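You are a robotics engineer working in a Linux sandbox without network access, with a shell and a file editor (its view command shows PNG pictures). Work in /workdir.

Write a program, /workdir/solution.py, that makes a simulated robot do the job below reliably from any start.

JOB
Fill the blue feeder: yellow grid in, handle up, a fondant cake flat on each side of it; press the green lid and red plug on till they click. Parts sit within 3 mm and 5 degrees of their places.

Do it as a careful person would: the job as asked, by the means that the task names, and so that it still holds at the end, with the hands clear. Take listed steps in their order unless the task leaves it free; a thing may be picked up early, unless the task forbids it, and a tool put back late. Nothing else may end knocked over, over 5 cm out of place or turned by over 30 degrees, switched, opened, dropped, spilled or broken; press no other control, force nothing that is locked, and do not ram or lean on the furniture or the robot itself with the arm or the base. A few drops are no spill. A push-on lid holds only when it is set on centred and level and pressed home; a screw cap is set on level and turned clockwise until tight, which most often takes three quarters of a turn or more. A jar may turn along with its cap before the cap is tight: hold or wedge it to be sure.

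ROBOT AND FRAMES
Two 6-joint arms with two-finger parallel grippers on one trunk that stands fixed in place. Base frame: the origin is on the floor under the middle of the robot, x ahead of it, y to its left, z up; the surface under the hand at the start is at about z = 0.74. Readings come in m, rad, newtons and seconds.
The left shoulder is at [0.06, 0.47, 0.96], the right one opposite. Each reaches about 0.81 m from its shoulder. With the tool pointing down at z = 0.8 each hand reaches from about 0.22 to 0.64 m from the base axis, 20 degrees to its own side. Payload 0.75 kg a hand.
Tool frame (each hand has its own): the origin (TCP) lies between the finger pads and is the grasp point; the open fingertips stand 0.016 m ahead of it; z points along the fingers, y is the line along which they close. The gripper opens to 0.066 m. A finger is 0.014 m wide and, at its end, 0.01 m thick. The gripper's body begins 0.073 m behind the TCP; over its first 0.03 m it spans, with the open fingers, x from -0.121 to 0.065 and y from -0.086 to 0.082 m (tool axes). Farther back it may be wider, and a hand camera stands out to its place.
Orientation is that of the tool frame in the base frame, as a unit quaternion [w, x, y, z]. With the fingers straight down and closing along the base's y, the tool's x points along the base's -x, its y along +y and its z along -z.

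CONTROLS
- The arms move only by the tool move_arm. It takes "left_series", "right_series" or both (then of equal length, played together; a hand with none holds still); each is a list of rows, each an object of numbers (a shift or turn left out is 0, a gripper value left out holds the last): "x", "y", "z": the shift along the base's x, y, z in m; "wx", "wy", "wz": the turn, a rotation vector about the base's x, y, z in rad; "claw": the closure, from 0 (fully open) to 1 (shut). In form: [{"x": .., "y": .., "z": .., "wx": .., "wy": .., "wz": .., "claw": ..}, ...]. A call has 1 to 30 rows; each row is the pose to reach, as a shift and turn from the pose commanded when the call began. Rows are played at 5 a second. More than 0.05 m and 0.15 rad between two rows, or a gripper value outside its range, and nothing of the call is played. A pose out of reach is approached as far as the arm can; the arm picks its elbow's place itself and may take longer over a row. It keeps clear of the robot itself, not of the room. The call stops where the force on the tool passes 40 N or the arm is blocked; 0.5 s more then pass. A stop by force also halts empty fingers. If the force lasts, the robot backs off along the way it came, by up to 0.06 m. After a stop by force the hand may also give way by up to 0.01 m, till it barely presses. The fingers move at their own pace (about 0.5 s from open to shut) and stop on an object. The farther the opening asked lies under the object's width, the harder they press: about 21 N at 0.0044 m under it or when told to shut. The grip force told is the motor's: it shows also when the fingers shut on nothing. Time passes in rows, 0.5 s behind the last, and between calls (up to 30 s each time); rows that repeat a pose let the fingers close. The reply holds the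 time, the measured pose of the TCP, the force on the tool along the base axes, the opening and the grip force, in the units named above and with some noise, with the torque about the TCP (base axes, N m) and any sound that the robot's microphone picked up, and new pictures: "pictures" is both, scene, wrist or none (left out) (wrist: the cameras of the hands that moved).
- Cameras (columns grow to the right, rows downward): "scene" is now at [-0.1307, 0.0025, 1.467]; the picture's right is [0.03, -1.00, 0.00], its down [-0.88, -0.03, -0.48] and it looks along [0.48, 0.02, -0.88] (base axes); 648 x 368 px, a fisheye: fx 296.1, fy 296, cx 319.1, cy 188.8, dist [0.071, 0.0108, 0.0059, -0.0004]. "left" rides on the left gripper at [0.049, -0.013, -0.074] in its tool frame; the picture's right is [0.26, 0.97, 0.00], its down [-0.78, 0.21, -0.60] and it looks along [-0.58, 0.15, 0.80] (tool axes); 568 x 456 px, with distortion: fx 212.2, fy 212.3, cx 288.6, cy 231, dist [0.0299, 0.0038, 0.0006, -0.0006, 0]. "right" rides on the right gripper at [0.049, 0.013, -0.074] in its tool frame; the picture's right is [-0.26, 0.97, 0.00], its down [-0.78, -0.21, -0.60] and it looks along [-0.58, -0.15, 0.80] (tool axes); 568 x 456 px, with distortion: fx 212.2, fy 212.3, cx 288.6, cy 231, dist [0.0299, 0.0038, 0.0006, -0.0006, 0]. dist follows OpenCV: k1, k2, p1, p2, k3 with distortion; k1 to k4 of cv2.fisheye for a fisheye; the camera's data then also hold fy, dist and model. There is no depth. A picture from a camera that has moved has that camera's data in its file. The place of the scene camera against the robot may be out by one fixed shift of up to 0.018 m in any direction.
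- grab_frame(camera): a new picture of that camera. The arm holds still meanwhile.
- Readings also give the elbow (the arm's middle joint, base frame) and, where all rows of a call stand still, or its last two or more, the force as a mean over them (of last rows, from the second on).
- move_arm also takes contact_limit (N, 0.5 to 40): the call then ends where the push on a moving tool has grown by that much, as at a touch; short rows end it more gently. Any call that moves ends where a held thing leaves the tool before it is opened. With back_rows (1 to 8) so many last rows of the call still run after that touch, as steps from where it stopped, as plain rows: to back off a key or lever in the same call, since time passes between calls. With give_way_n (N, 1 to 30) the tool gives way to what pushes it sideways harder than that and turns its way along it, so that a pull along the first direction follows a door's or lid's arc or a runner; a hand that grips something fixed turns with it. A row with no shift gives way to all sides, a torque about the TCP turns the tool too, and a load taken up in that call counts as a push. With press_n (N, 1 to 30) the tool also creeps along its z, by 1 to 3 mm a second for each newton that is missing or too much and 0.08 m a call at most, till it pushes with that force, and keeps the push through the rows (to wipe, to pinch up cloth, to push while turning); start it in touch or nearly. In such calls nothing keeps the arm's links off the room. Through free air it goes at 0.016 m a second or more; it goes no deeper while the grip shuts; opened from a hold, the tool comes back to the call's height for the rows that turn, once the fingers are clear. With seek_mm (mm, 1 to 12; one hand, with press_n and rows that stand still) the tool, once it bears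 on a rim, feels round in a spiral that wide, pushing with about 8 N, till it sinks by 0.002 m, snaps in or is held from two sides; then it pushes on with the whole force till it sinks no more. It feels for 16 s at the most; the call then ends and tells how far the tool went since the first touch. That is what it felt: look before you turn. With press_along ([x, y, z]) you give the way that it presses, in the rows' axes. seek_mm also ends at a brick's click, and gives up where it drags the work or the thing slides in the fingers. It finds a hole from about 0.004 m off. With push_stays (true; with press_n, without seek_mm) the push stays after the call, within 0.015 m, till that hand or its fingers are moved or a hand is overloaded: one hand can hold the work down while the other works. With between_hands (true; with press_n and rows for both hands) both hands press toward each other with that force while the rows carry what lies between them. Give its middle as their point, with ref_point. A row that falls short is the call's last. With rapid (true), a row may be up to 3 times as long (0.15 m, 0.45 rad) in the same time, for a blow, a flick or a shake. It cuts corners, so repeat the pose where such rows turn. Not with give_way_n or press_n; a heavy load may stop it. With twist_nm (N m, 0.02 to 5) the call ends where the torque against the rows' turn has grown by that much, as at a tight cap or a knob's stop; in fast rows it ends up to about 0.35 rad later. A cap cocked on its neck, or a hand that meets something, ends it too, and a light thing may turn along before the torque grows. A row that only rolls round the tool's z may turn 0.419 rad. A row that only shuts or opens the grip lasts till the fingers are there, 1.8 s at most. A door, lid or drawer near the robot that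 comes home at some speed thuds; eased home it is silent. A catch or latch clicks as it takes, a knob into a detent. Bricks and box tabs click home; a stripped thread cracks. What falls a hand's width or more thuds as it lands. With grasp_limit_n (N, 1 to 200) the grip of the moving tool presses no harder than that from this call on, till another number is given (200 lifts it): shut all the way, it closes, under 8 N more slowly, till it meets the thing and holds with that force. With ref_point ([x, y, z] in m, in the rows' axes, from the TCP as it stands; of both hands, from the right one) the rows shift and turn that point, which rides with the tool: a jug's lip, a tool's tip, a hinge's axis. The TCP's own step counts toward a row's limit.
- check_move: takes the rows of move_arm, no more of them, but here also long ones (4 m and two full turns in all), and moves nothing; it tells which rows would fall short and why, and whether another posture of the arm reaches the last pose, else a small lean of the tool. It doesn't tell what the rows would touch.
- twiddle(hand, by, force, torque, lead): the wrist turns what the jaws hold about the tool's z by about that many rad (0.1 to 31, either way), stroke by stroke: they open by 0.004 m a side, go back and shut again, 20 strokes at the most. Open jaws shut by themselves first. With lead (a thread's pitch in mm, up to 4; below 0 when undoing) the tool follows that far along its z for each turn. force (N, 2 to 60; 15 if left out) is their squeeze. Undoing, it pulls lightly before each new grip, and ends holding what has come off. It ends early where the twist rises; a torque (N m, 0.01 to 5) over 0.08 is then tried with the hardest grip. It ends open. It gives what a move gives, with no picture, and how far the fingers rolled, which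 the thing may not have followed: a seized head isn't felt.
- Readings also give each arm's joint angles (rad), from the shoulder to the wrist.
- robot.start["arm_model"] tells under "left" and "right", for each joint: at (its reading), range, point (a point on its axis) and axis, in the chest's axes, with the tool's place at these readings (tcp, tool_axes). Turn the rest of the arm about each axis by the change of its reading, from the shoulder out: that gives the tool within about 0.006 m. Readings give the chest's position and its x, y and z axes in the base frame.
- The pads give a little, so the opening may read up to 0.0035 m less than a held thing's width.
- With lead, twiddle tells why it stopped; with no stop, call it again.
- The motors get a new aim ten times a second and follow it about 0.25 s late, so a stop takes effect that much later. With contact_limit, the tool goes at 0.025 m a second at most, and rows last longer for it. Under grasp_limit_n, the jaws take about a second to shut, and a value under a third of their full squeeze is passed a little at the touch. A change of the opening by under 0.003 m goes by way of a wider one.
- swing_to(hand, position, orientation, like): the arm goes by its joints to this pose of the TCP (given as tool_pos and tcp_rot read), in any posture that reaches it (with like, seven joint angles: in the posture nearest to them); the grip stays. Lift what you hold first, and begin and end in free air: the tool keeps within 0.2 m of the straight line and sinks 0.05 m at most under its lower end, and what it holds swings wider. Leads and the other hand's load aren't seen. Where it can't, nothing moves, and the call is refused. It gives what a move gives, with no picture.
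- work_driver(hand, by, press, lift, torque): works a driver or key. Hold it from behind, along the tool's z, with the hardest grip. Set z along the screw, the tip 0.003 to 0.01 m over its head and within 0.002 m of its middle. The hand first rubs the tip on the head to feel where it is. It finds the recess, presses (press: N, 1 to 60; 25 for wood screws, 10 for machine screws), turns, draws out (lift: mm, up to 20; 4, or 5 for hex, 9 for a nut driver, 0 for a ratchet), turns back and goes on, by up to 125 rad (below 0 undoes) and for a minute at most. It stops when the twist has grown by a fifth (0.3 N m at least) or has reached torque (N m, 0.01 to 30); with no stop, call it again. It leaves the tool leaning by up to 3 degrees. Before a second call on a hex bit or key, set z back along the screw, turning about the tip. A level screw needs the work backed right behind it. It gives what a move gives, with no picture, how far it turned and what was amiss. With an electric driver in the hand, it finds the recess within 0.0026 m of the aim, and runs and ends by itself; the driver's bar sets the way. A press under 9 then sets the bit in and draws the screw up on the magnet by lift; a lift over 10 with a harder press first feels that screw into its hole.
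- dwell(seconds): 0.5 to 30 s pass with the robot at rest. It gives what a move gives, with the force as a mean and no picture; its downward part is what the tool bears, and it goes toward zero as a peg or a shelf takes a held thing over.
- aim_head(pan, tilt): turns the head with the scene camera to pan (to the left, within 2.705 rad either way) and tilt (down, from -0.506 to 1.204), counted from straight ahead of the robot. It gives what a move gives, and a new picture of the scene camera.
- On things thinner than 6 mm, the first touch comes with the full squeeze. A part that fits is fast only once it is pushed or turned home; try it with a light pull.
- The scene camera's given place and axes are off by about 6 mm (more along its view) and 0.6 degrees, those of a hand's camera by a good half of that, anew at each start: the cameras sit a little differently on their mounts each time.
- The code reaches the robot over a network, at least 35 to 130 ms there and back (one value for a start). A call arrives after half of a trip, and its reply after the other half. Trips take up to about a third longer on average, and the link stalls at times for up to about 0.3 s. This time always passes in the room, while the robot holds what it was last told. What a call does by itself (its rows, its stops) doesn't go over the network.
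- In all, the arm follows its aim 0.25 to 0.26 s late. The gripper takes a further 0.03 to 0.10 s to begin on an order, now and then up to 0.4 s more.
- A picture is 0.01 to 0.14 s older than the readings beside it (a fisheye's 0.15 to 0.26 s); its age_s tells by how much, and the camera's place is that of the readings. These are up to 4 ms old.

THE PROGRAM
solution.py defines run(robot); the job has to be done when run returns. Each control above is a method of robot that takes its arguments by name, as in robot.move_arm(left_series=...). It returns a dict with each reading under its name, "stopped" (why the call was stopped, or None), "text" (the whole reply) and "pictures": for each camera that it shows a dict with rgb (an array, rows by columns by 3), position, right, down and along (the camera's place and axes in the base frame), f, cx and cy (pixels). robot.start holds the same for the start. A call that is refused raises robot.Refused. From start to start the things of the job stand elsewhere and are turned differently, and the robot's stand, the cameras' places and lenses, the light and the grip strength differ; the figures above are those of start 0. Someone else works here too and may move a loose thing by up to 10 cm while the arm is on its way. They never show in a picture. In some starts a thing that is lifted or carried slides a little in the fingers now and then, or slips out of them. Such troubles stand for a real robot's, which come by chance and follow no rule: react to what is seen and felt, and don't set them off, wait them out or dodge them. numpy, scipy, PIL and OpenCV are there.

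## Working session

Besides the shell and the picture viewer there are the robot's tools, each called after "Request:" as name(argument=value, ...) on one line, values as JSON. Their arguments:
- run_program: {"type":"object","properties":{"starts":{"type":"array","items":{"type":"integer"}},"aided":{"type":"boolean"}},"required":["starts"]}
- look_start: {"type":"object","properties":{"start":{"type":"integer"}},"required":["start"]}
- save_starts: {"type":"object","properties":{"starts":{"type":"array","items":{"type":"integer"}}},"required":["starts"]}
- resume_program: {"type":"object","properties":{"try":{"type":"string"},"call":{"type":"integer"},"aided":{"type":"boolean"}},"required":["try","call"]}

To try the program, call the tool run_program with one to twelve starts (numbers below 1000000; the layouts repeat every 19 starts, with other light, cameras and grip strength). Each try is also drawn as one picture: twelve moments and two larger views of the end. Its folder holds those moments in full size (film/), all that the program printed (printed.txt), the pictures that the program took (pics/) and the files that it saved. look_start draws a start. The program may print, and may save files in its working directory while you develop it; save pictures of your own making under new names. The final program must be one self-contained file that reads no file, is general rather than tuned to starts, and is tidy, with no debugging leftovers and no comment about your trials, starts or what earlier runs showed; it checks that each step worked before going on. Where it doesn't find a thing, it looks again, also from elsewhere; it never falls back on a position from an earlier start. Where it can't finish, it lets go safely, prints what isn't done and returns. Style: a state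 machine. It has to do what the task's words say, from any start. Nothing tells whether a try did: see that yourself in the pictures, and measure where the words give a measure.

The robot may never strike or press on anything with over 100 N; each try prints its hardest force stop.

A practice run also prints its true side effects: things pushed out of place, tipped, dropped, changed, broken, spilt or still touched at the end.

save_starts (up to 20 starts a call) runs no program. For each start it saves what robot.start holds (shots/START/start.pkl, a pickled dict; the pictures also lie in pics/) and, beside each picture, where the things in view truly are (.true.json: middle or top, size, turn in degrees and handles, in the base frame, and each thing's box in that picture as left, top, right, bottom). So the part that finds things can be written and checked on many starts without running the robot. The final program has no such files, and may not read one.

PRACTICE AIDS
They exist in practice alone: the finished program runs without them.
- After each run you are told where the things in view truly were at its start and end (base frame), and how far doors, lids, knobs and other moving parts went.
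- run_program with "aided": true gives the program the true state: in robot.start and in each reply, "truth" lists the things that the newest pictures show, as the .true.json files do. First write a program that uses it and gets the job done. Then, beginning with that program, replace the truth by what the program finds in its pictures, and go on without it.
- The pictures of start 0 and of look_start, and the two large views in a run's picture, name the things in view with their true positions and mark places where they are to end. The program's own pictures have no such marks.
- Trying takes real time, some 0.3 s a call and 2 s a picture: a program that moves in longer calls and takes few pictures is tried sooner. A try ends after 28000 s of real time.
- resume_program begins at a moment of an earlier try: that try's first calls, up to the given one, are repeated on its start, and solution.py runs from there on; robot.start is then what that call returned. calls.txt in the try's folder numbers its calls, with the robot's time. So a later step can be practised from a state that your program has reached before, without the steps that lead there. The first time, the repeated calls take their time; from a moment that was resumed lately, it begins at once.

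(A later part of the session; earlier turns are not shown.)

```bash
cd /workdir && for r in 027_start79 027_start80 027_start83; do echo == $r; awk '/DROP plug/{p=1} p' runs/$r/trace.txt | cut -c1-220 | head -60; done
```

```text
== 027_start79
306    DROP plug near 1 1
308 TROUBLE dropped for the test
308 == recover plug
309 == locate plug
311    see l:lid 0.80/242/1  s:lid 0.75/84/1  r:lid 0.53/90/-1
312    see plug[387.7 -102.8 68.2 -1.6 0.8 -149.3]1.31  plug[383.4 -100.3 74.3 0.0 0.1 -7.8]1.27  plug[386.6 -102.3 96.0 48.2 -172.0 -2.4]1.04  plug[376.7 -96.7 75.5 -56.2 53.5 -131.7]0.81  plug[399.5 -108.4 85.4 90.4 -8
312    searched ['left', 'right', 'scene'] missing [] EST [ 388. -103.  820.] tilt 1 TRUE [(383, -111, 818, 0)]
317    see plug[387.8 -102.8 67.6 -0.6 3.9 -149.3]0.70  plug[401.1 -95.2 79.8 107.2 28.9 -113.0]0.82  plug[383.0 -90.3 81.9 -26.4 115.6 -110.8]0.80  plug[399.9 -97.4 74.0 76.8 18.0 -136.7]0.84  plug[400.3 -94.2 71.9 33.3
317    searched near EST [ 391. -102.  820.] tilt 59 TRUE [(383, -111, 818, 0)]
317 == choose plug
317 plan plug right 4.7 tilt -24 skew 0 righting 0
317 == approach plug
321    see r:plug 0.62/33/4
321 == reach plug
323    see r:plug 0.41/35/-1  r!:plug 0.45/41/-1  r:plug 0.41/35/-1
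323 TROUBLE the plug isn't where it was
323 == recover plug
324 == locate plug
326    see l:lid -  s:lid 0.72/97/1  r:lid 0.69/147/5
327    see plug[389.4 -103.5 97.4 37.8 -168.6 -2.4]0.52  plug[383.0 -92.8 69.1 -5.6 61.6 -137.5]0.51  plug[389.9 -108.3 65.6 12.2 -32.8 -159.7]0.52  plug[387.7 -103.5 67.4 -0.9 -0.0 -156.3]0.52  plug[374.8 -102.4 69.5 -7
327    searched ['left', 'right', 'scene'] missing [] EST [ 388. -104.  826.] tilt 173 TRUE [(383, -111, 818, 0)]
330    see plug[388.8 -103.5 66.4 -0.2 3.0 -154.4]0.90  plug[389.0 -94.9 75.5 23.4 59.6 -144.5]0.80  plug[383.0 -93.1 73.3 -19.3 74.6 -132.7]0.47  plug[392.4 -95.4 74.4 40.0 49.8 -139.7]0.80  plug[391.6 -90.0 80.7 40.0 1
330    searched near EST [ 389. -104.  818.] tilt 2 TRUE [(383, -111, 818, 0)]
330 == check plug
331    see l:lid -  l:plug -  s:lid 0.78/130/0  s:plug 0.67/43/0  r:lid 0.97/239/1  r:plug 0.92/79/1
331 FINAL offset plug [0.6 -0.7 0.1 0.1 -0.2 0.0] TRUE 1.0 -0.0 z818 yaw-49 feeder [383, -112, 800]
331 == tamp plug
335    see l:lid -  s:lid 0.85/135/1  r:lid 0.93/84/3
340    steer 1.3/21 1.1/18 0.3/15 0.8/10 0.6/5 0.4/1 [0.5 0.4 1.4 0.7 -0.6 -0.0]
341    TEXT heard: snap
341    press 10 [-7.7, -6.9, 14.4] [0.3828, -0.1176, 0.8422]
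343 == check plug
344    see l:lid -  l:plug -  s:lid 0.83/133/1  s:plug 0.65/42/0  r:lid 0.92/80/1  r:plug 0.88/54/4
344 FINAL offset plug [-0.1 -0.6 -0.5 0.7 -1.3 -0.0] TRUE 0.0 0.0 z817 yaw-50 feeder [383, -112, 800]
344 Traceback (most recent call last):
  File "solution.py", line 1995, in run
    job.run()
    ~~~~~~~^^
  File "solution.py", line 1418, in run
    state = self.give_up() if count == MOST_STATES else state()
                                                        ~~~~~^^
  File "solution.py", line 1793, in check
    self.todo.remove(step)
    ~~~~~~~~~~~~~~~~^^^^^^
ValueError: list.remove(x): x not in list

== 027_start80
228    DROP plug near 1 1
230 TROUBLE dropped for the test
230 == recover plug
231 == locate plug
233    see l:lid 0.73/220/0  s:lid 0.88/146/2  r:lid 0.68/171/0
234    see plug[415.2 7.6 67.1 0.8 0.6 157.4]0.92  plug[416.4 8.5 94.6 45.8 172.9 2.0]0.37  plug[414.5 19.7 74.2 23.8 -71.2 135.6]0.78  plug[419.5 12.6 71.1 -20.5 -35.4 143.5]0.55  plug[415.3 8.0 67.2 1.2 -0.7 150.5]0.97
234    searched ['left', 'right', 'scene'] missing [] EST [415.   8. 819.] tilt 1 TRUE [(417, 8, 818, 0)]
238    see plug[415.6 6.3 66.9 1.0 -0.1 150.6]0.65  plug[422.7 -25.6 54.0 -0.1 11.3 -0.2]0.39  plug[422.3 -22.6 55.6 35.4 4.8 1.4]0.44  plug[410.9 17.0 71.7 45.2 -56.4 132.2]0.32  plug[421.5 -17.2 57.1 42.1 19.9 -1.9]0.3
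238    searched near EST [418.   7. 822.] tilt 96 TRUE [(417, 8, 818, 0)]
238 == choose plug
238 plan plug left 18.2 tilt -26 skew 0 righting 20
238 == approach plug
242    see l:plug 0.32/30/-1  l!:plug 0.29/28/-1  l:plug 0.32/30/-1
242 TROUBLE the plug isn't where it was
242 == recover plug
242 == locate plug
244    see l:lid 0.64/114/4  s:lid 0.89/125/2  r:lid 0.00/0/-1
245    see plug[415.2 7.0 96.0 -171.9 43.7 -2.1]0.94  plug[415.8 7.0 65.8 -1.1 -0.9 -24.2]0.96  plug[413.5 4.1 66.2 -11.3 2.6 -37.4]0.67  plug[411.5 -2.5 67.8 -45.4 2.5 -32.6]0.76  plug[424.0 6.1 65.9 2.8 -38.5 -17.4]0.4
245    searched ['left', 'right', 'scene'] missing [] EST [416.   7. 817.] tilt 1 TRUE [(417, 8, 818, 0)]
249    see plug[417.3 7.6 66.6 1.2 -0.7 -23.8]0.49  plug[432.4 1.6 79.1 -19.7 -89.4 -21.4]0.47  plug[427.6 13.2 74.7 35.8 -45.3 -21.8]0.36  plug[424.9 20.1 80.3 90.6 -22.2 -21.5]0.45  plug[424.4 18.6 72.0 56.7 -16.3 -23.
249    searched near EST [417.   7. 818.] tilt 1 TRUE [(417, 8, 818, 0)]
249 == check plug
250    see l:lid 0.97/245/1  l:plug 0.91/78/1  s:lid 0.82/50/1  s:plug 0.00/0/-1  r:lid 0.00/0/-1  r:plug -
250 FINAL offset plug [-0.1 0.7 -0.0 0.1 0.2 0.0] TRUE 0.0 0.0 z818 yaw58 feeder [417, 8, 800]
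250 == tamp plug
256    see l:lid 0.40/32/-1  s:lid 0.93/171/1  r:lid 0.00/0/-1
262    steer 1.3/25 0.5/19 0.2/14 0.3/9 0.6/6 0.2/2 0.7/1 [0.8 -0.7 0.5 1.1 -1.4 -0.0]
263    TEXT heard: snap
263    press 10 [-0.7, 1.4, 11.2] [0.4336, 0.0247, 0.8494]
265 == check plug
266    see l:lid 0.26/36/-1  l:plug 0.72/44/3  s:lid 0.90/172/1  s:plug 0.68/44/0  r:lid 0.00/0/-1  r:plug -
266 FINAL offset plug [-0.1 0.7 -0.2 -0.6 0.2 0.0] TRUE 0.0 0.0 z817 yaw58 feeder [417, 8, 800]
266 Traceback (most recent call last):
  File "solution.py", line 1995, in run
    job.run()
    ~~~~~~~^^
  File "solution.py", line 1418, in run
    state = self.give_up() if count == MOST_STATES else state()
                                                        ~~~~~^^
  File "solution.py", line 1793, in check
    self.todo.remove(step)
    ~~~~~~~~~~~~~~~~^^^^^^
ValueError: list.remove(x): x not in list

== 027_start83
219    DROP plug near 1 1
221 TROUBLE dropped for the test
221 == recover plug
222 == locate plug
224    see l:lid 0.78/236/1  s:lid 0.88/112/1  r:lid 0.59/151/1
225    see plug[439.0 92.4 67.2 -0.3 -0.1 -95.7]0.98  plug[452.3 91.4 83.2 68.1 -74.3 -71.9]0.86  plug[438.3 79.2 72.3 -42.6 -44.7 -94.9]0.47  plug[442.0 84.6 78.9 -17.9 -59.8 -86.6]0.49  plug[448.1 84.0 73.9 2.1 -60.3 -
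225    searched ['left', 'right', 'scene'] missing [] EST [439.  92. 819.] tilt 0 TRUE [(437, 96, 818, 0)]
229    see plug[448.5 84.0 73.6 1.7 -63.3 -84.4]0.69  plug[439.6 92.2 67.1 -0.9 -1.2 -95.5]0.72  plug[443.9 82.0 76.0 -18.9 -62.7 -85.7]0.63  plug[453.7 88.3 81.1 65.3 -83.2 -77.3]0.92  plug[452.3 86.3 81.0 25.7 -94.3 -6
229    searched near EST [443.  91. 820.] tilt 95 TRUE [(437, 96, 818, 0)]
229 == choose plug
229 plan plug left 18.0 tilt -25 skew 0 righting 20
229 == approach plug
233    see l:plug 0.47/37/-1  l!:plug 0.43/33/-1  l:plug 0.47/37/-1
233 TROUBLE the plug isn't where it was
233 == recover plug
233 == locate plug
235    see l:lid 0.71/160/1  s:lid 0.85/100/1  r:lid 0.53/11/-1
236    see plug[439.3 92.2 96.0 109.2 -140.3 -5.1]1.02  plug[437.8 91.8 66.1 -2.0 2.4 -0.4]0.75  plug[446.2 90.6 64.3 -6.1 -35.3 2.7]0.49  plug[438.8 92.1 66.4 -0.6 -1.2 -98.5]0.87  plug[436.5 81.6 68.6 -37.1 -39.1 -102.
236    searched ['left', 'right', 'scene'] missing [] EST [439.  92. 825.] tilt 176 TRUE [(437, 96, 818, 0)]
239    see plug[448.0 81.8 82.5 4.9 -98.0 -89.3]0.83  plug[437.4 78.6 75.4 -56.5 -35.4 -95.6]0.46  plug[438.5 94.3 97.2 109.1 -140.3 18.9]0.80  plug[440.0 91.6 68.2 -0.9 -1.7 -104.3]0.70  plug[453.1 90.2 74.8 45.6 -49.9 
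239    searched near EST [441.  91. 823.] tilt 85 TRUE [(437, 96, 818, 0)]
239 == choose plug
239 plan plug left 12.8 tilt -24 skew 0  0
239 == approach plug
243    see l:plug 0.52/37/4
243 == reach plug
245    see l:plug 0.44/36/-1  l!:plug 0.36/31/-1  l:plug 0.44/36/-1
245 TROUBLE the plug isn't where it was
245 == recover plug
246 == locate plug
248    see l:lid 0.69/152/1  s:lid 0.83/119/1  r:lid 0.56/12/-1
249    see plug[438.5 92.6 67.3 -1.5 0.4 -138.1]0.52  plug[438.5 92.6 67.3 -0.4 1.2 -15.6]0.50  plug[440.9 94.4 65.8 16.6 4.1 -128.8]0.51  plug[438.7 92.4 96.7 178.1 -24.3 -0.8]0.49  plug[438.7 92.4 96.8 63.3 -168.2 -0.0
249    searched ['left', 'right', 'scene'] missing [] EST [439.  93. 819.] tilt 1 TRUE [(437, 96, 818, 0)]
253    see plug[449.1 81.6 81.1 40.7 -98.6 -103.5]0.82  plug[438.9 91.5 68.3 -1.9 -2.1 -138.1]0.70  plug[449.2 81.0 81.0 -53.9 -69.6 -12.5]0.74  plug[436.0 82.8 77.4 -54.0 2.3 -12.0]0.82  plug[435.8 82.7 76.8 -37.9 -56.5
253    searched near EST [438.  91. 822.] tilt 83 TRUE [(437, 96, 818, 0)]
253 == choose plug
253 plan plug left 11.9 tilt -27 skew 0  0
253 == approach plug
257    see l:plug 0.61/51/2
257 == reach plug
259    see l:plug 0.55/42/1
264    steer 1.7/16 0.4/15 0.3/12 0.3/8 0.4/5 0.6/0 [0.7 0.4 0.0 -1.1 0.1 0.1]
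265    see l:plug 0.51/42/-1  l!:plug 0.52/43/-1  l:plug 0.51/42/-1
265 TROUBLE the plug isn't where it was
265 == recover plug
266 == locate plug
268    see l:lid 0.70/149/1  s:lid 0.91/143/1  r:lid 0.60/12/-1
269    see plug[438.7 92.4 96.6 -60.8 168.1 0.5]1.00  plug[438.6 92.6 66.6 1.0 0.8 64.4]0.85  plug[437.2 91.5 66.8 -7.5 -1.5 -140.5]0.76  plug[439.2 92.6 96.5 -152.0 -95.7 2.6]1.02  plug[433.4 86.3 65.0 -38.9 -20.4 -143.
269    searched ['left', 'right', 'scene'] missing [] EST [439.  92. 825.] tilt 178 TRUE [(437, 96, 818, 0)]
272    see plug[438.7 91.6 68.3 -0.6 1.9 64.5]0.79  plug[433.0 79.3 73.9 -29.8 54.0 55.8]0.42  plug[441.7 76.5 81.4 -82.6 36.8 55.6]0.49  plug[450.6 85.9 74.3 -50.1 -31.4 56.1]0.72  plug[437.7 95.1 98.3 142.8 90.1 -4.8]0
272    searched near EST [438.  93. 827.] tilt 168 TRUE [(437, 96, 818, 0)]
272 == choose plug
272 plan plug right 54.0 tilt 59 skew 0 righting 85
272 == approach plug
276    see r:plug 0.35/48/-1  r!:plug 0.52/46/-1  r:plug 0.35/48/-1
276 TROUBLE the plug isn't where it was
276 == recover plug
276 == locate plug
278    see l:lid 0.77/229/2  s:lid 0.93/132/1  r:lid 0.44/84/-1
279    see plug[439.6 91.4 66.9 -0.7 0.3 63.8]1.24  plug[450.6 84.7 73.2 -51.4 -31.5 52.5]0.50  plug[432.7 81.3 73.8 -22.9 55.7 63.7]0.46  plug[438.3 83.9 75.9 -44.2 24.8 59.6]1.08  plug[437.8 97.1 98.5 143.0 89.5 -3.5]0
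```

```bash
cd /workdir && cat dev/p6_belief.py dev/p4_search.py
```

```text
# ------------------------------------------------------------------ belief

def leans(angles, directions):
    return [angle * DEG * turn(UP * way * DEG)[0] for angle in angles for way in range(0, 360, 360 // directions)]


LEANS = {
    'yellow': [np.zeros(3), *leans((13, 27), 4)],
    'green': [np.zeros(3), *leans((13, 27), 4)],
    'cream': [np.zeros(3), *leans((14, 28), 4), *leans((45, 90), 2)],
    'red': [np.zeros(3), *leans((30,), 4), *leans((53, 90), 12), *leans((180,), 1)],
}


class Belief:
    """A Kalman estimate of the arms' reading errors, the scene camera's pose and the parts' poses.

    A part's pose is kept relative to its parent: the table (None), a hand or another part.
    """

    def __init__(self, arms):
        self.arms = arms
        self.mounts = {side: nominal_mount(side) for side in SIDES}
        self.parents, self.lost = {}, set()
        self.values, self.blocks = {}, {}
        names = [side + kind for side in SIDES for kind in (' joints', ' pad')] + ['scene', *SHAPES]
        for index, name in enumerate(names):
            self.blocks[name] = slice(6 * index, 6 * index + 6)
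        self.cov = np.zeros((6 * len(names), 6 * len(names)))
        for side in SIDES:
            self._reset(side + ' joints', np.zeros(6), np.diag((np.array([1, 1.2, 1.2, 3, 2, 2.5]) * DEG) ** 2))
            self._reset(side + ' pad', PAD, variances(3.5, 0.5))

    def _reset(self, name, value, spread):
        block = self.blocks[name]
        self.cov[block, :] = self.cov[:, block] = 0
        self.cov[block, block], self.values[name] = spread, value

    def loosen(self, name, spread):
        self.cov[self.blocks[name], self.blocks[name]] += spread

    def set_scene_camera(self, read_pose):
        self._reset('scene', read_pose, variances(10, 0.7))

    def set_mount(self, side, mount):
        self.mounts[side] = mount
        self._reset(side + ' pad', PAD, variances(1.2, 0.5))

    def doubt_arm(self, side, spreads):
        self.loosen(side + ' joints', np.diag(spreads ** 2))

    def put(self, name, place, parent, spread):
        """Starts a part afresh at that pose in the base frame."""
        self.parents[name] = parent
        self.lost.discard(name)
        self._reset(name, inverse(self.place(parent)) @ place, spread)

    def root(self, name):
        """The part that this one sits in or on, in the end; itself if it is loose."""
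        return self.root(self.parents[name]) if self.parents.get(name) in SHAPES else name

    def lose(self, name):
        self.lost.add(self.root(name))

    def known(self):
        return [name for name in self.parents if self.root(name) not in self.lost]

    def held_by(self, side):
        return [name for name in self.known() if self.parents[name] == side]

    def place(self, name, values=None):
        """The pose of a part or a hand in the base frame."""
        values = values or self.values
        if name is None:
            return np.eye(4)
        if name in SIDES:
            return self.arms[name].forward(self.arms[name].joints + values[name + ' joints']) @ values[name + ' pad']
        return self.place(self.parents[name], values) @ values[name]

    def camera(self, name, values=None):
        return (values or self.values)['scene'] if name == 'scene' else self.place(name, values) @ self.mounts[name]

    def joints_for(self, side, hand):
        """The readings at which the hand truly has that pose, or None."""
        joints = self.arms[side].solve(hand @ inverse(self.values[side + ' pad']))
        return None if joints is None else joints - self.values[side + ' joints']

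    def hand_at(self, side, joints):
        return self.arms[side].forward(joints + self.values[side + ' joints']) @ self.values[side + ' pad']

    def _chain(self, name):
        if name is None or name == 'scene':
            return [name] if name else []
        return [name + ' joints', name + ' pad'] if name in SIDES else [name] + self._chain(self.parents[name])

    @staticmethod
    def _stepped(value, step):
        return value + step if value.ndim == 1 else nudged(value, step)

    def relative(self, camera, name):
        """A part's pose in a camera's frame, and how it changes with the whole estimate."""
        def seen(values):
            return inverse(self.camera(camera, values)) @ self.place(name, values)

        here, slopes = seen(self.values), np.zeros((6, len(self.cov)))
        for key in set(self._chain(camera)) ^ set(self._chain(name)):
            for index, step in enumerate(np.eye(6) * 1e-5):
                moved = seen({**self.values, key: self._stepped(self.values[key], step)})
                slopes[:, self.blocks[key].start + index] = difference(moved, here) / 1e-5
        return here, slopes

    def leeway(self, name):
        """How far a part, and what it sits on, may have been moved or have slid unnoticed, as a covariance."""
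        spread = np.zeros_like(self.cov)
        for key in set(self._chain(name)) & set(SHAPES):
            parent, block = self.parents[key], self.blocks[key]
            spread[block, block] = (variances((7, 7, 0), (0, 0, 5)) if parent is None else
                                    variances((3, 0.3, 3), (1, 5, 2)) if parent in SIDES else variances(1, 1))
        return spread

    def fuse(self, camera, name, sighting, first=True):
        """Takes a sighting in. A surprise is put down to the part having moved, unless it has just been seen."""
        scale = np.r_[np.ones(3), np.full(3, 20.0)]
        strengths, directions = np.linalg.eigh(sighting.information * np.outer(scale, scale))
        roots, directions = np.sqrt(strengths[strengths > 1e3]), directions[:, strengths > 1e3]
        whiten = (directions * roots).T / scale
        offset = directions.T @ (sighting.pull * scale) / roots
        roughness = 0.4 if name in CAKES else 0.08
        noise = np.eye(len(roots)) + whiten @ variances(roughness, roughness) @ whiten.T
        start, step = dict(self.values), np.zeros(len(self.cov))

        def surprise():
            return miss @ np.linalg.solve(slopes @ self.cov @ slopes.T + noise, miss)

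        for round_ in range(3):
            here, slopes = self.relative(camera, name)
            slopes = whiten @ slopes
            miss = slopes @ step - whiten @ difference(here, sighting.place) - offset
            self.surprise = self.surprise if round_ else surprise()  #dev
            if round_ == 0 and surprise() > 30:
                leeway = self.leeway(name) * first
                self.cov += leeway
                self.cov += leeway * np.clip(surprise() / 2 - 3, 0, 30)
                for side in set(SIDES) & {camera, self.parents[name]}:
                    self.doubt_arm(side, DRIFT * (0.5 if first else 1.5))
            gain = self.cov @ slopes.T @ np.linalg.inv(slopes @ self.cov @ slopes.T + noise)
            step = gain @ miss
            self.values = {key: self._stepped(value, step[self.blocks[key]]) for key, value in start.items()}
        self.cov -= gain @ slopes @ self.cov
        self.cov = (self.cov + self.cov.T) / 2

    def bodies(self, camera):
        """The names of the known parts, and their shapes and poses in a camera's frame."""
        to_camera, names = inverse(self.camera(camera)), self.known()
        shapes = [CAKE_IN_SHADE if name in CAKES and self.parents[name] == FEEDER else SHAPES[name] for name in names]
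        return names, [(shape, to_camera @ self.place(name)) for name, shape in zip(names, shapes)]

    def sight(self, camera, view, name, thorough=False):
        """Looks for a part where it is believed to be, then ever farther round there. Returns a sighting or None."""
        names, bodies = self.bodies(camera)
        index, slopes = names.index(name), self.relative(camera, name)[1]
        narrow = slopes @ self.cov @ slopes.T + variances(0.7, 0.4)
        wide = narrow + slopes @ self.leeway(name) @ slopes.T
        shape, expected = bodies[index]
        searches = [(expected, narrow), (expected, wide)]
        if thorough:
            scale = np.r_[np.ones(3), np.full(3, 0.05)]
            sizes, directions = np.linalg.eigh(wide * np.outer(scale, scale))
            searches += [(nudged(expected, directions[:, k] / scale * np.sqrt(sizes[k]) * far), wide)
                         for far in (2, -2, 4, -4) for k in (5, 4, 3)]
        best, to_beat = None, 0.5
        for count, (start, spread) in enumerate(searches):
            bodies[index] = shape, start
            sighting, handicap = track(view, bodies, index, spread), (0, 0.04, 0.12)[min(count, 2)]
            if sighting and sighting.edges > 25 and sighting.support - handicap > to_beat:
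                best, to_beat = sighting, sighting.support - handicap
            self.last = sighting  #dev
            if best and best.support > (0.75 if count else 0.9):
                break
        return best

    def observe(self, views, names):
        """Brings the parts up to date from the cameras' views, in their order. Returns those that no camera saw.

        A glimpse of a large part counts only beside a good view of it, or where there is none to be had.
        """
        unseen = list(names)
        for thorough, choosy in ((False, True), (True, True), (False, False)):
            pairs = sorted(itertools.product(views, unseen), key=lambda pair: self.parents[pair[1]] != pair[0])
            for camera, name in pairs:
                sighting = self.sight(camera, views[camera], name, thorough)
                if sighting and choosy and name in unseen and name in (FEEDER, GRID, LID) and sighting.edges < 60:
                    sighting = None
                if sighting:
                    self.fuse(camera, name, sighting, name in unseen)
                    unseen = [rest for rest in unseen if rest != name]
                note(camera + '!' * thorough, name, sighting or self.last, self.surprise if sighting else -1)  #dev
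        return unseen

    def _saved(self):
        return dict(self.values), dict(self.parents), set(self.lost), self.cov.copy()

    def _restore(self, saved):
        self.values, self.parents, self.lost, self.cov = (item.copy() for item in saved)

    def _is_twin(self, name, place):
        """Whether another part of the same shape is known to lie there."""
        return any(np.linalg.norm((self.place(twin) - place)[:3, 3]) < 0.03
                   for twin in self.known() if twin != name and SHAPES[twin] is SHAPES[name])

    def heights(self, points, without):
        """The height of what lies under each of the points: the table, or a part other than that one."""
        eye = np.r_[points[:, :2].mean(0), 100.0]
        bodies = [(SHAPES[name], pose(-eye) @ self.place(name))
                  for name in self.known() if name != without and self.parents[name] not in SIDES]
        return np.maximum(eye[2] - first_hits(bodies, unit(points - eye))[0], TABLE)

    def search(self, camera, view, name):
        """Searches the whole table for an upright part, along with what it sits on. Returns whether it was found."""
        shape, root, found, before = SHAPES[name], self.root(name), [], self._saved()
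        old_yaw = yaw_of(self.place(root)) if root in self.parents else 0
        seat = np.eye(4) if root == name else inverse(self.place(root)) @ self.place(name)
        yaws = {'blue': range(0, 180, 30), 'cream': (0,), 'red': (0,)}.get(shape.colour, (0, 90))
        spread = variances((8, 8, 0.1), (0.1, 0.1, 0.1 if name == PLUG else 12))

        def stand(place):
            base = place @ inverse(seat)
            yaw = old_yaw + wrapped(yaw_of(base) - old_yaw, np.pi)
            self.put(root, flat_pose(*base[:2, 3], TABLE, yaw), None, spread)

        for place in likely_places(view, self.camera(camera), shape, TABLE + seat[2, 3], 4 if name in CAKES else 2):
            if not self._is_twin(name, place):
                for yaw in yaws:
                    stand(place @ flat_pose(0, 0, 0, yaw * DEG))
                    found.append(self.sight(camera, view, name))
            if any(found) and name not in CAKES:
                break
        if not any(found):
            self._restore(before)
            return False
        stand(self.camera(camera) @ max(filter(None, found), key=lambda sighting: sighting.support).place)
        sighting = self.sight(camera, view, name)
        if sighting:
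            self.fuse(camera, name, sighting)
        return True

    def let_down(self, name, place):
        """The pose, shifted up or down till the part just touches whatever is under it."""
        points = apply(place, SHAPES[name].edges(np.zeros(3))[:, :3])
        return raised(place, (self.heights(points, name) - points[:, 2]).max())

    def resting_poses(self, name, spots):
        """Ways in which a part might lie at these spots."""
        middle = pose(UP * SHAPES[name].height / 2)
        for spot, lean in itertools.product(spots, LEANS[SHAPES[name].colour]):
            place = flat_pose(*spot[:3, 3], yaw_of(spot)) @ middle @ pose(rotation=turn(lean)) @ inverse(middle)
            yield self.let_down(name, place)

    def search_fallen(self, views, name, spots):
        """Searches for a part that may lean, or lie on others, at these spots and wherever its colour shows."""
        shape, before, spots, guesses = SHAPES[name], self._saved(), list(spots), []
        for camera, floor in itertools.product(views, (TABLE, TABLE + SHAPES[FEEDER].height)):
            for place in likely_places(views[camera], self.camera(camera), shape, floor, 1):
                if all(np.linalg.norm((place - spot)[:2, 3]) > 0.02 for spot in spots):
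                    spots += [place, place @ flat_pose(0, 0, 0, 90 * DEG)] if name in (GRID, LID) else [place]
        places = list(self.resting_poses(name, spots))
        for camera in [camera for camera in views if camera in SIDES] or views:
            eye, others = self.camera(camera), self.bodies(camera)[1]
            for place in places:
                sighting = track(views[camera], [(shape, inverse(eye) @ place), *others], 0, variances(6, 8))
                if sighting and sighting.edges > 20 and not self._is_twin(name, eye @ sighting.place):
                    guesses.append((sighting.support, eye @ sighting.place))
        guesses.sort(key=lambda guess: -guess[0])
        best, to_beat, tried = before, 0.3, []
        for _, place in guesses:
            if len(tried) < 8 and all(np.linalg.norm(apply(place - old, np.eye(3) * 0.03)) > 0.01 for old in tried):
                tried.append(place)
                self._restore(before)
                merit = self._try_out(views, name, place)
                note('?', name + show(difference(self.place(name), pose(UP * TABLE))) + '%.2f' % merit, None, 0)  #dev
                if merit > to_beat:
                    best, to_beat = self._saved(), merit
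        self._restore(best)
        return best is not before

    def _try_out(self, views, name, place):
        """Takes a part to lie about there, flat if it is nearly so. Returns how well the views bear that out."""
        floor = self.heights(place[None, :3, 3], name)[0]
        flat = place[2, 2] > np.cos(9 * DEG) and -4 * MM < place[2, 3] - floor < 10 * MM
        if flat:
            self.put(name, flat_pose(*place[:2, 3], floor, yaw_of(place)), None, variances((4, 4, 0.5), (0.3, 0.3, 4)))
        else:
            self.put(name, place, None, variances(4, 4))
        merit = 0.0
        for camera, view in views.items():
            sighting = self.sight(camera, view, name)
            if sighting:
                self.fuse(camera, name, sighting, False)
                merit += sighting.support - 0.4 + 0.05 * flat
        return merit

# ------------------------------------------------------------------ searching the table

CELL = 2.5 * MM
SEARCH_CENTRE, SEARCH_RADIUS = np.array([0.46, 0.05]), 0.62
SEARCH_XS, SEARCH_YS = (0.15, 0.78), (-0.52, 0.62)


def rectangle_scores(evidence, length, width, weakest_side):
    """For each cell, how much a rectangle of that many cells stands out from its four sides."""
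    band = 4
    inside = cv2.blur(evidence, (length - 2, width - 2))
    flank, end = cv2.blur(evidence, (length - 2, band - 1)), cv2.blur(evidence, (band - 1, width - 2))
    sides = [np.roll(strip, sign * (size + band) // 2, axis)
             for strip, size, axis in ((flank, width, 0), (end, length, 1)) for sign in (-1, 1)]
    mean = inside - sum(sides) / 4
    return 0.7 * (inside - np.max(sides, axis=0)) + 0.3 * np.minimum(mean, 0.3) if weakest_side else mean


def likely_places(view, camera, shape, floor, count):
    """Upright poses at the height floor at which the picture looks most like that shape, best first."""
    cream = shape.colour == 'cream'
    height = {'cream': shape.height, 'red': 0.018, 'blue': 0.027}.get(shape.colour, 0.006)
    half = int(SEARCH_RADIUS / CELL)
    x, y = np.meshgrid(*(centre + np.arange(-half, half + 1) * CELL for centre in SEARCH_CENTRE))
    pixels = view.project(apply(inverse(camera), np.stack([x, y, np.full_like(x, floor + height)], -1)))
    own = view.sample(view.maps[shape.colour], pixels) * view.inside(pixels)
    if cream:
        tone = view.sample(view.light + 1.5 * view.cream, pixels)
        level = np.median(tone[own > 0.9]) if (own > 0.9).any() else 0
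        coarse = np.clip((np.where(own > 0.9, tone, level) - level) * 200 + 128, 0, 255).astype(np.uint8)
        relief = tone - level - (cv2.medianBlur(coarse, 61).astype(np.float32) - 128) / 200
        evidence = np.where(own > 0.9, np.clip(relief, -0.05, 0.3), -0.05).astype(np.float32)
    else:
        evidence = own.astype(np.float32)
    length, width = (2 * int(size / CELL) + 1 for size in (shape.half_length, shape.half_width))
    best, best_yaw = np.zeros_like(evidence), np.zeros_like(evidence)
    for degrees in range(0, 180, 180 if shape.colour == 'red' else 6):
        rotation = cv2.getRotationMatrix2D((half, half), degrees, 1)
        scores = rectangle_scores(cv2.warpAffine(evidence, rotation, x.shape), length, width, cream)
        scores = cv2.warpAffine(scores, rotation, x.shape, flags=cv2.INTER_LINEAR | cv2.WARP_INVERSE_MAP)
        best_yaw[scores > best] = degrees * DEG
        best = np.maximum(best, scores)
    best *= (x > SEARCH_XS[0]) & (x < SEARCH_XS[1]) & (y > SEARCH_YS[0]) & (y < SEARCH_YS[1])
    places = []
    while len(places) < count and best.max() > (0.04 if cream else 0.25):
        at = np.unravel_index(best.argmax(), best.shape)
        places.append(flat_pose(x[at], y[at], floor, best_yaw[at]))
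        best[np.hypot(x - x[at], y - y[at]) < 2 * shape.half_width] = 0
    return places
```

```bash
cd /workdir && awk '/DROP second/{p=1} p' runs/027_start82/trace.txt | cut -c1-230 | head -70
```

```text
153    DROP second cake late 22 29
155 TROUBLE dropped for the test
155 == recover second cake
156 == locate second cake
158    see r:feed 0.94/304/2  s:feed 0.81/81/1  l:feed 0.81/239/6
159    see second cake[402.4 122.9 50.0 23.7 13.3 85.5]0.00  second cake[412.1 134.1 55.0 11.9 -30.1 87.7]0.00  second cake[428.9 131.7 69.6 22.2 -39.4 83.1]0.00  second cake[398.7 164.6 60.1 -27.3 -29.5 -78.8]0.00  second cake[41
159    searched ['left', 'right', 'scene'] missing ['second cake'] EST [398. 171. 832.] tilt 1 TRUE [(417, 229, 761, 90), (419, 96, 766, 0)]
163    see second cake[403.2 86.4 62.5 -22.1 -20.3 74.5]0.45  second cake[384.9 90.9 61.9 27.3 16.0 78.0]0.16  second cake[389.3 90.4 57.3 13.6 5.8 78.1]0.13  second cake[376.0 92.6 74.3 76.3 58.1 59.7]0.12  second cake[413.3 83.7
163    searched ['scene'] missing [] EST [394.  88. 819.] tilt 28 TRUE [(417, 229, 761, 90), (419, 96, 766, 0)]
163 == choose second cake
163 plan second cake left 5.5 tilt -2 skew 0  0
163 == approach second cake
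167    see l:seco 0.32/28/-1  l!:seco 0.03/15/-1  l:seco 0.32/28/-1
167 TROUBLE the second cake isn't where it was
167 == recover second cake
167 == locate second cake
169    see r:feed -  s:feed 0.80/138/3  l:feed 0.46/91/-1
170    see second cake[387.1 100.9 64.1 25.4 14.0 78.2]0.00  second cake[408.5 95.9 71.7 -35.7 -36.7 71.9]0.00  second cake[381.4 100.9 74.3 38.1 23.9 77.4]0.00  second cake[395.9 100.5 50.7 20.8 10.8 78.3]0.00  second cake[398.9 
170    searched ['left', 'right', 'scene'] missing ['second cake'] EST [393.  87. 818.] tilt 29 TRUE [(417, 229, 761, 90), (419, 96, 766, 0)]
173    see second cake[407.4 85.1 60.8 -26.7 -21.3 73.0]0.45  second cake[393.0 87.5 71.4 42.1 30.9 71.2]0.38  second cake[419.0 81.3 71.3 -32.3 -26.9 72.0]0.31  second cake[387.6 91.0 59.1 27.1 17.1 76.8]0.17  second cake[378.7 9
173    searched ['scene'] missing [] EST [398.  88. 817.] tilt 32 TRUE [(417, 229, 761, 90), (419, 96, 766, 0)]
173 == choose second cake
173 plan second cake left 7.1 tilt -1 skew 0  0
173 == approach second cake
177    see l:seco 0.20/20/-1  l!:seco 0.31/23/-1  l:seco 0.20/20/-1
177 TROUBLE the second cake isn't where it was
177 == recover second cake
177 == locate second cake
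179    see r:feed -  s:feed 0.75/143/2  l:feed 0.44/56/-1
180    see second cake[403.5 94.9 61.6 -30.3 -11.4 69.7]0.35  second cake[363.4 108.8 7.2 -12.4 -2.0 75.9]0.00  second cake[387.8 86.9 55.3 19.3 14.2 75.4]0.00  second cake[331.7 -353.4 10.1 -13.6 9.1 110.7]0.00  second cake[341.5
180    searched ['left', 'right', 'scene'] missing [] EST [395. 100. 818.] tilt 30 TRUE [(417, 229, 761, 90), (419, 96, 766, 0)]
180 == choose second cake
180 plan second cake left 6.4 tilt -1 skew 0  0
180 == approach second cake
183    see l:seco 0.32/25/-1  l!:seco 0.04/3/-1  l:seco 0.32/25/-1
183 TROUBLE the second cake isn't where it was
183 == recover second cake
183 == locate second cake
185    see r:feed -  s:feed 0.80/159/1  l:feed 0.51/98/1
186    see second cake[361.4 114.2 7.2 -0.0 -0.0 -104.8]0.00  second cake[338.8 120.1 42.0 -57.0 75.9 -82.1]0.00  second cake[396.7 102.1 68.7 42.0 33.3 65.2]0.41  second cake[390.6 106.4 60.0 19.7 14.5 74.8]0.00  second cake[429.
186    searched ['left', 'right', 'scene'] missing [] EST [420. 107. 791.] tilt 31 TRUE [(417, 229, 761, 90), (419, 96, 766, 0)]
186 == choose second cake
186 plan second cake left 9.4 tilt -5 skew -6  0
186 == approach second cake
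189    see l:seco 0.31/31/-1  l!:seco 0.17/16/-1  l:seco 0.31/31/-1
189 TROUBLE the second cake isn't where it was
189 == recover second cake
189 == locate second cake
191    see r:feed -  s:feed 0.83/177/2  l:feed 0.59/146/0
192    see second cake[443.0 106.0 41.4 -75.0 -59.8 57.8]0.15  second cake[403.8 119.0 47.1 78.5 60.6 57.0]0.00  second cake[340.1 -345.4 -1.3 -17.0 -8.9 113.0]0.00  second cake[447.0 107.8 53.5 -38.7 -33.3 70.6]0.00  second cake[
192    searched ['left', 'right', 'scene'] missing ['second cake'] EST [420. 107. 791.] tilt 31 TRUE [(417, 229, 761, 90), (419, 96, 766, 0)]
195    see second cake[411.5 104.6 55.0 38.6 29.4 69.1]0.28  second cake[439.5 96.1 56.8 -39.8 -30.6 70.2]0.22  second cake[385.2 91.1 61.4 24.7 16.2 75.9]0.16  second cake[403.4 90.8 62.8 -25.9 -14.7 72.4]0.24  second cake[389.6 
195    searched ['scene'] missing ['second cake'] EST [420. 107. 791.] tilt 31 TRUE [(417, 229, 761, 90), (419, 96, 766, 0)]
196    see second cake[400.6 92.0 62.7 -22.5 -20.2 74.6]0.43  second cake[408.3 89.8 70.1 -32.9 -29.6 72.5]0.27  second cake[410.4 106.7 54.4 34.7 26.7 70.7]0.00  second cake[381.5 95.8 69.8 41.0 29.8 72.6]0.30  second cake[382.3 
196    searched ['scene'] missing [] EST [392.  94. 819.] tilt 28 TRUE [(417, 229, 761, 90), (419, 96, 766, 0)]
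196 == choose second cake
196 plan second cake left 5.6 tilt -2 skew 0  0
196 == approach second cake
200    see l:seco 0.38/31/-1  l!:seco 0.36/30/-1  l:seco 0.38/31/-1
200 TROUBLE the second cake isn't where it was
200 == recover second cake
200 == locate second cake
202    see r:feed -  s:feed 0.82/112/3  l:feed 0.47/77/-1
203    see second cake[413.0 98.5 66.0 -42.0 -38.2 69.9]0.00  second cake[386.4 104.4 66.9 38.2 25.7 75.2]0.00  second cake[385.9 104.3 66.0 23.7 14.7 76.3]0.00  second cake[395.8 103.3 51.4 19.1 11.3 76.5]0.00  second cake[428.4 
203    searched ['left', 'right', 'scene'] missing [] EST [420. 106. 793.] tilt 31 TRUE [(417, 229, 761, 90), (419, 96, 766, 0)]
203 == choose second cake
203 plan second cake left 7.4 tilt -3 skew 0  0
203 == approach second cake
206    see l:seco 0.38/31/-1  l!:seco 0.33/27/-1  l:seco 0.38/31/-1
206 TROUBLE the second cake isn't where it was
```

View /workdir/runs/027_start82/film.png

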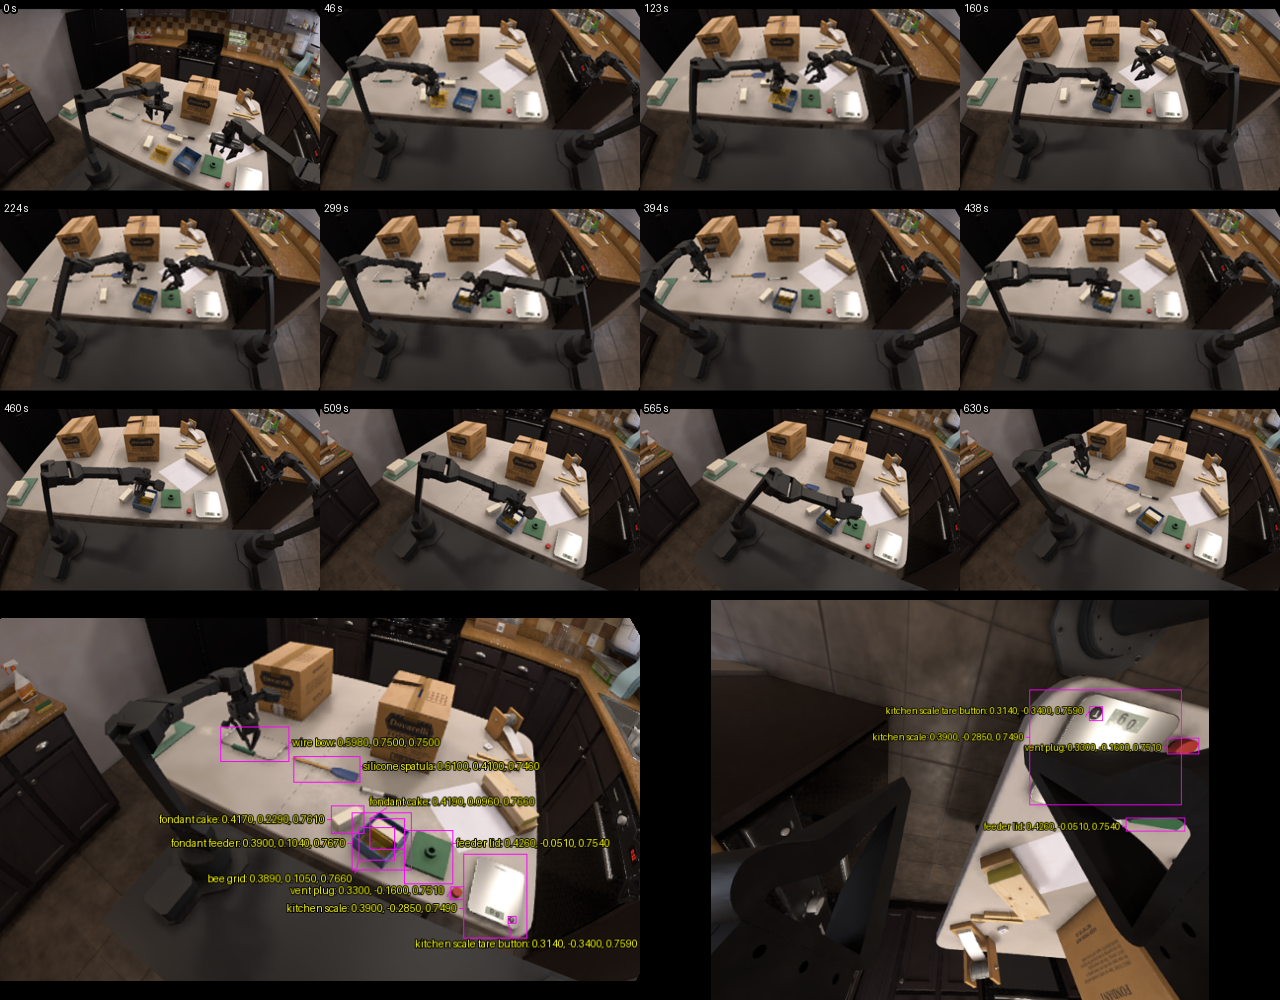

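```bash
cd /workdir && cp -r dev dev_bak6 && grep -h "held thing left" runs/*/trace.txt | grep TROUBLE | wc -l; for f in $(grep -l "held thing left" runs/*/trace.txt); do grep -B12 -A8 "TROUBLE.*held thing left" $f | grep -E "== (grasp|carry|align|lower)|TROUBLE|searched" | cut -c1-170 | sed "s|^|$(basename $(dirname $f)) |"; done; grep -n "RIGHTING" dev/*.py | cut -c1-170
```

```text
9
009_start20 106 == grasp lid
009_start20 109 == carry lid
009_start20 113 TROUBLE stopped in row 10 (right hand): the held thing left the tool; the commanded pose is now the measured one
009_start20 115    searched left missing []
018_start27 102 == carry second cake
018_start27 107 == align second cake
018_start27 113 == lower_cake second cake
018_start27 117 TROUBLE stopped in row 1 (left hand): the held thing left the tool; the commanded pose is now the measured one
018_start27 120    searched left missing ['second cake']
018_start27 120    searched right missing []
023_start43  15 == grasp lid
023_start43  17 TROUBLE stopped in row 6 (right hand): the held thing left the tool; the commanded pose is now the measured one
023_start43  21    searched ['left', 'right', 'scene'] missing [] EST [ 457. -146.  754.] tilt 0 TRUE [(448, -153, 754, 0)]
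023_start66  28 == grasp lid
023_start66  31 == carry lid
023_start66  37 TROUBLE stopped in row 13 (left hand): the held thing left the tool; the commanded pose is now the measured one
023_start66  41    searched ['left', 'right', 'scene'] missing [] EST [463. -45. 787.] tilt 32 TRUE [(471, -46, 785, 32)]
024_start68 101 == grasp second cake
024_start68 104 == carry second cake
024_start68 107 TROUBLE stopped in row 20 (left hand): the held thing left the tool; the commanded pose is now the measured one
024_start68 111    searched ['left', 'right', 'scene'] missing [] EST [430. 320. 759.] tilt 0 TRUE [(400, 60, 766, 0), (433, 315, 759, 0)]
024_start68 182 == grasp lid
024_start68 184 TROUBLE stopped in row 6 (left hand): the held thing left the tool; the commanded pose is now the measured one
024_start68 188    searched ['left', 'right', 'scene'] missing [] EST [383. -86. 754.] tilt 0 TRUE [(385, -87, 754, 0)]
026_start78  22 == grasp lid
026_start78  25 == carry lid
026_start78  29 TROUBLE stopped in row 8 (right hand): the held thing left the tool; the commanded pose is now the measured one
026_start78  33    searched ['left', 'right', 'scene'] missing [] EST [ 486. -175.  754.] tilt 0 TRUE [(476, -181, 754, 0)]
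026_start81  17 == grasp lid
026_start81  20 == carry lid
026_start81  24 TROUBLE stopped in row 12 (right hand): the held thing left the tool; the commanded pose is now the measured one
026_start81  28    searched ['left', 'right', 'scene'] missing [] EST [ 484. -101.  780.] tilt 26 TRUE [(470, -99, 780, 26)]
026_start81  41 == grasp lid
026_start81  43 TROUBLE stopped in row 6 (right hand): the held thing left the tool; the commanded pose is now the measured one
026_start81  47    searched ['left', 'right', 'scene'] missing [] EST [482. -99. 781.] tilt 26 TRUE [(470, -98, 780, 26)]
dev/hooks.py:11:    return pickle.dumps(dict(job=j, todo=[s.part for s in job.todo], step=job.step and ('righting' if job.step is RIGHTING else job.step.part), plan=job.p
dev/hooks.py:16:    d, by = pickle.loads(data), {**{s.part: s for s in STEPS}, 'righting': RIGHTING}
dev/hooks.py:54:        if not (job and job.holding and CONFIG.get('drops')) or job.step is RIGHTING: return None
dev/p7_plan.py:12:RIGHTING = STEPS[-1]._replace(grip_height=12 * MM)  # a plug that has fallen over is turned and set on the table
dev/p7_plan.py:165:        grips = [pose(UP * RIGHTING.grip_height, hand_rotation(heading * DEG, tilt * DEG))
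dev/p7_plan.py:168:            picks = [(self.pick_cost(RIGHTING, side, grip, obstacles), grip) for grip in grips]
dev/p7_plan.py:173:                efforts = [self.effort(side, hand, RIGHTING.grip_width, obstacles, 0.04) for hand in hands]
dev/p7_plan.py:178:                        seat = inverse(self.belief.place(RIGHTING.host)) @ self.belief.let_down(PLUG, rest)
dev/p9_job.py:245:                plan, self.step, self.setbacks = righting, RIGHTING, self.setbacks + 1
dev/p9_job.py:250:        trace('plan', self.step.part, self.side, round(self.plan.cost, 1), 'tilt', round(-np.arcsin(self.grip_pose()[2, 0]) / DEG), 'skew', round(np.arc
dev/p9_job.py:310:        if step is RIGHTING:
```

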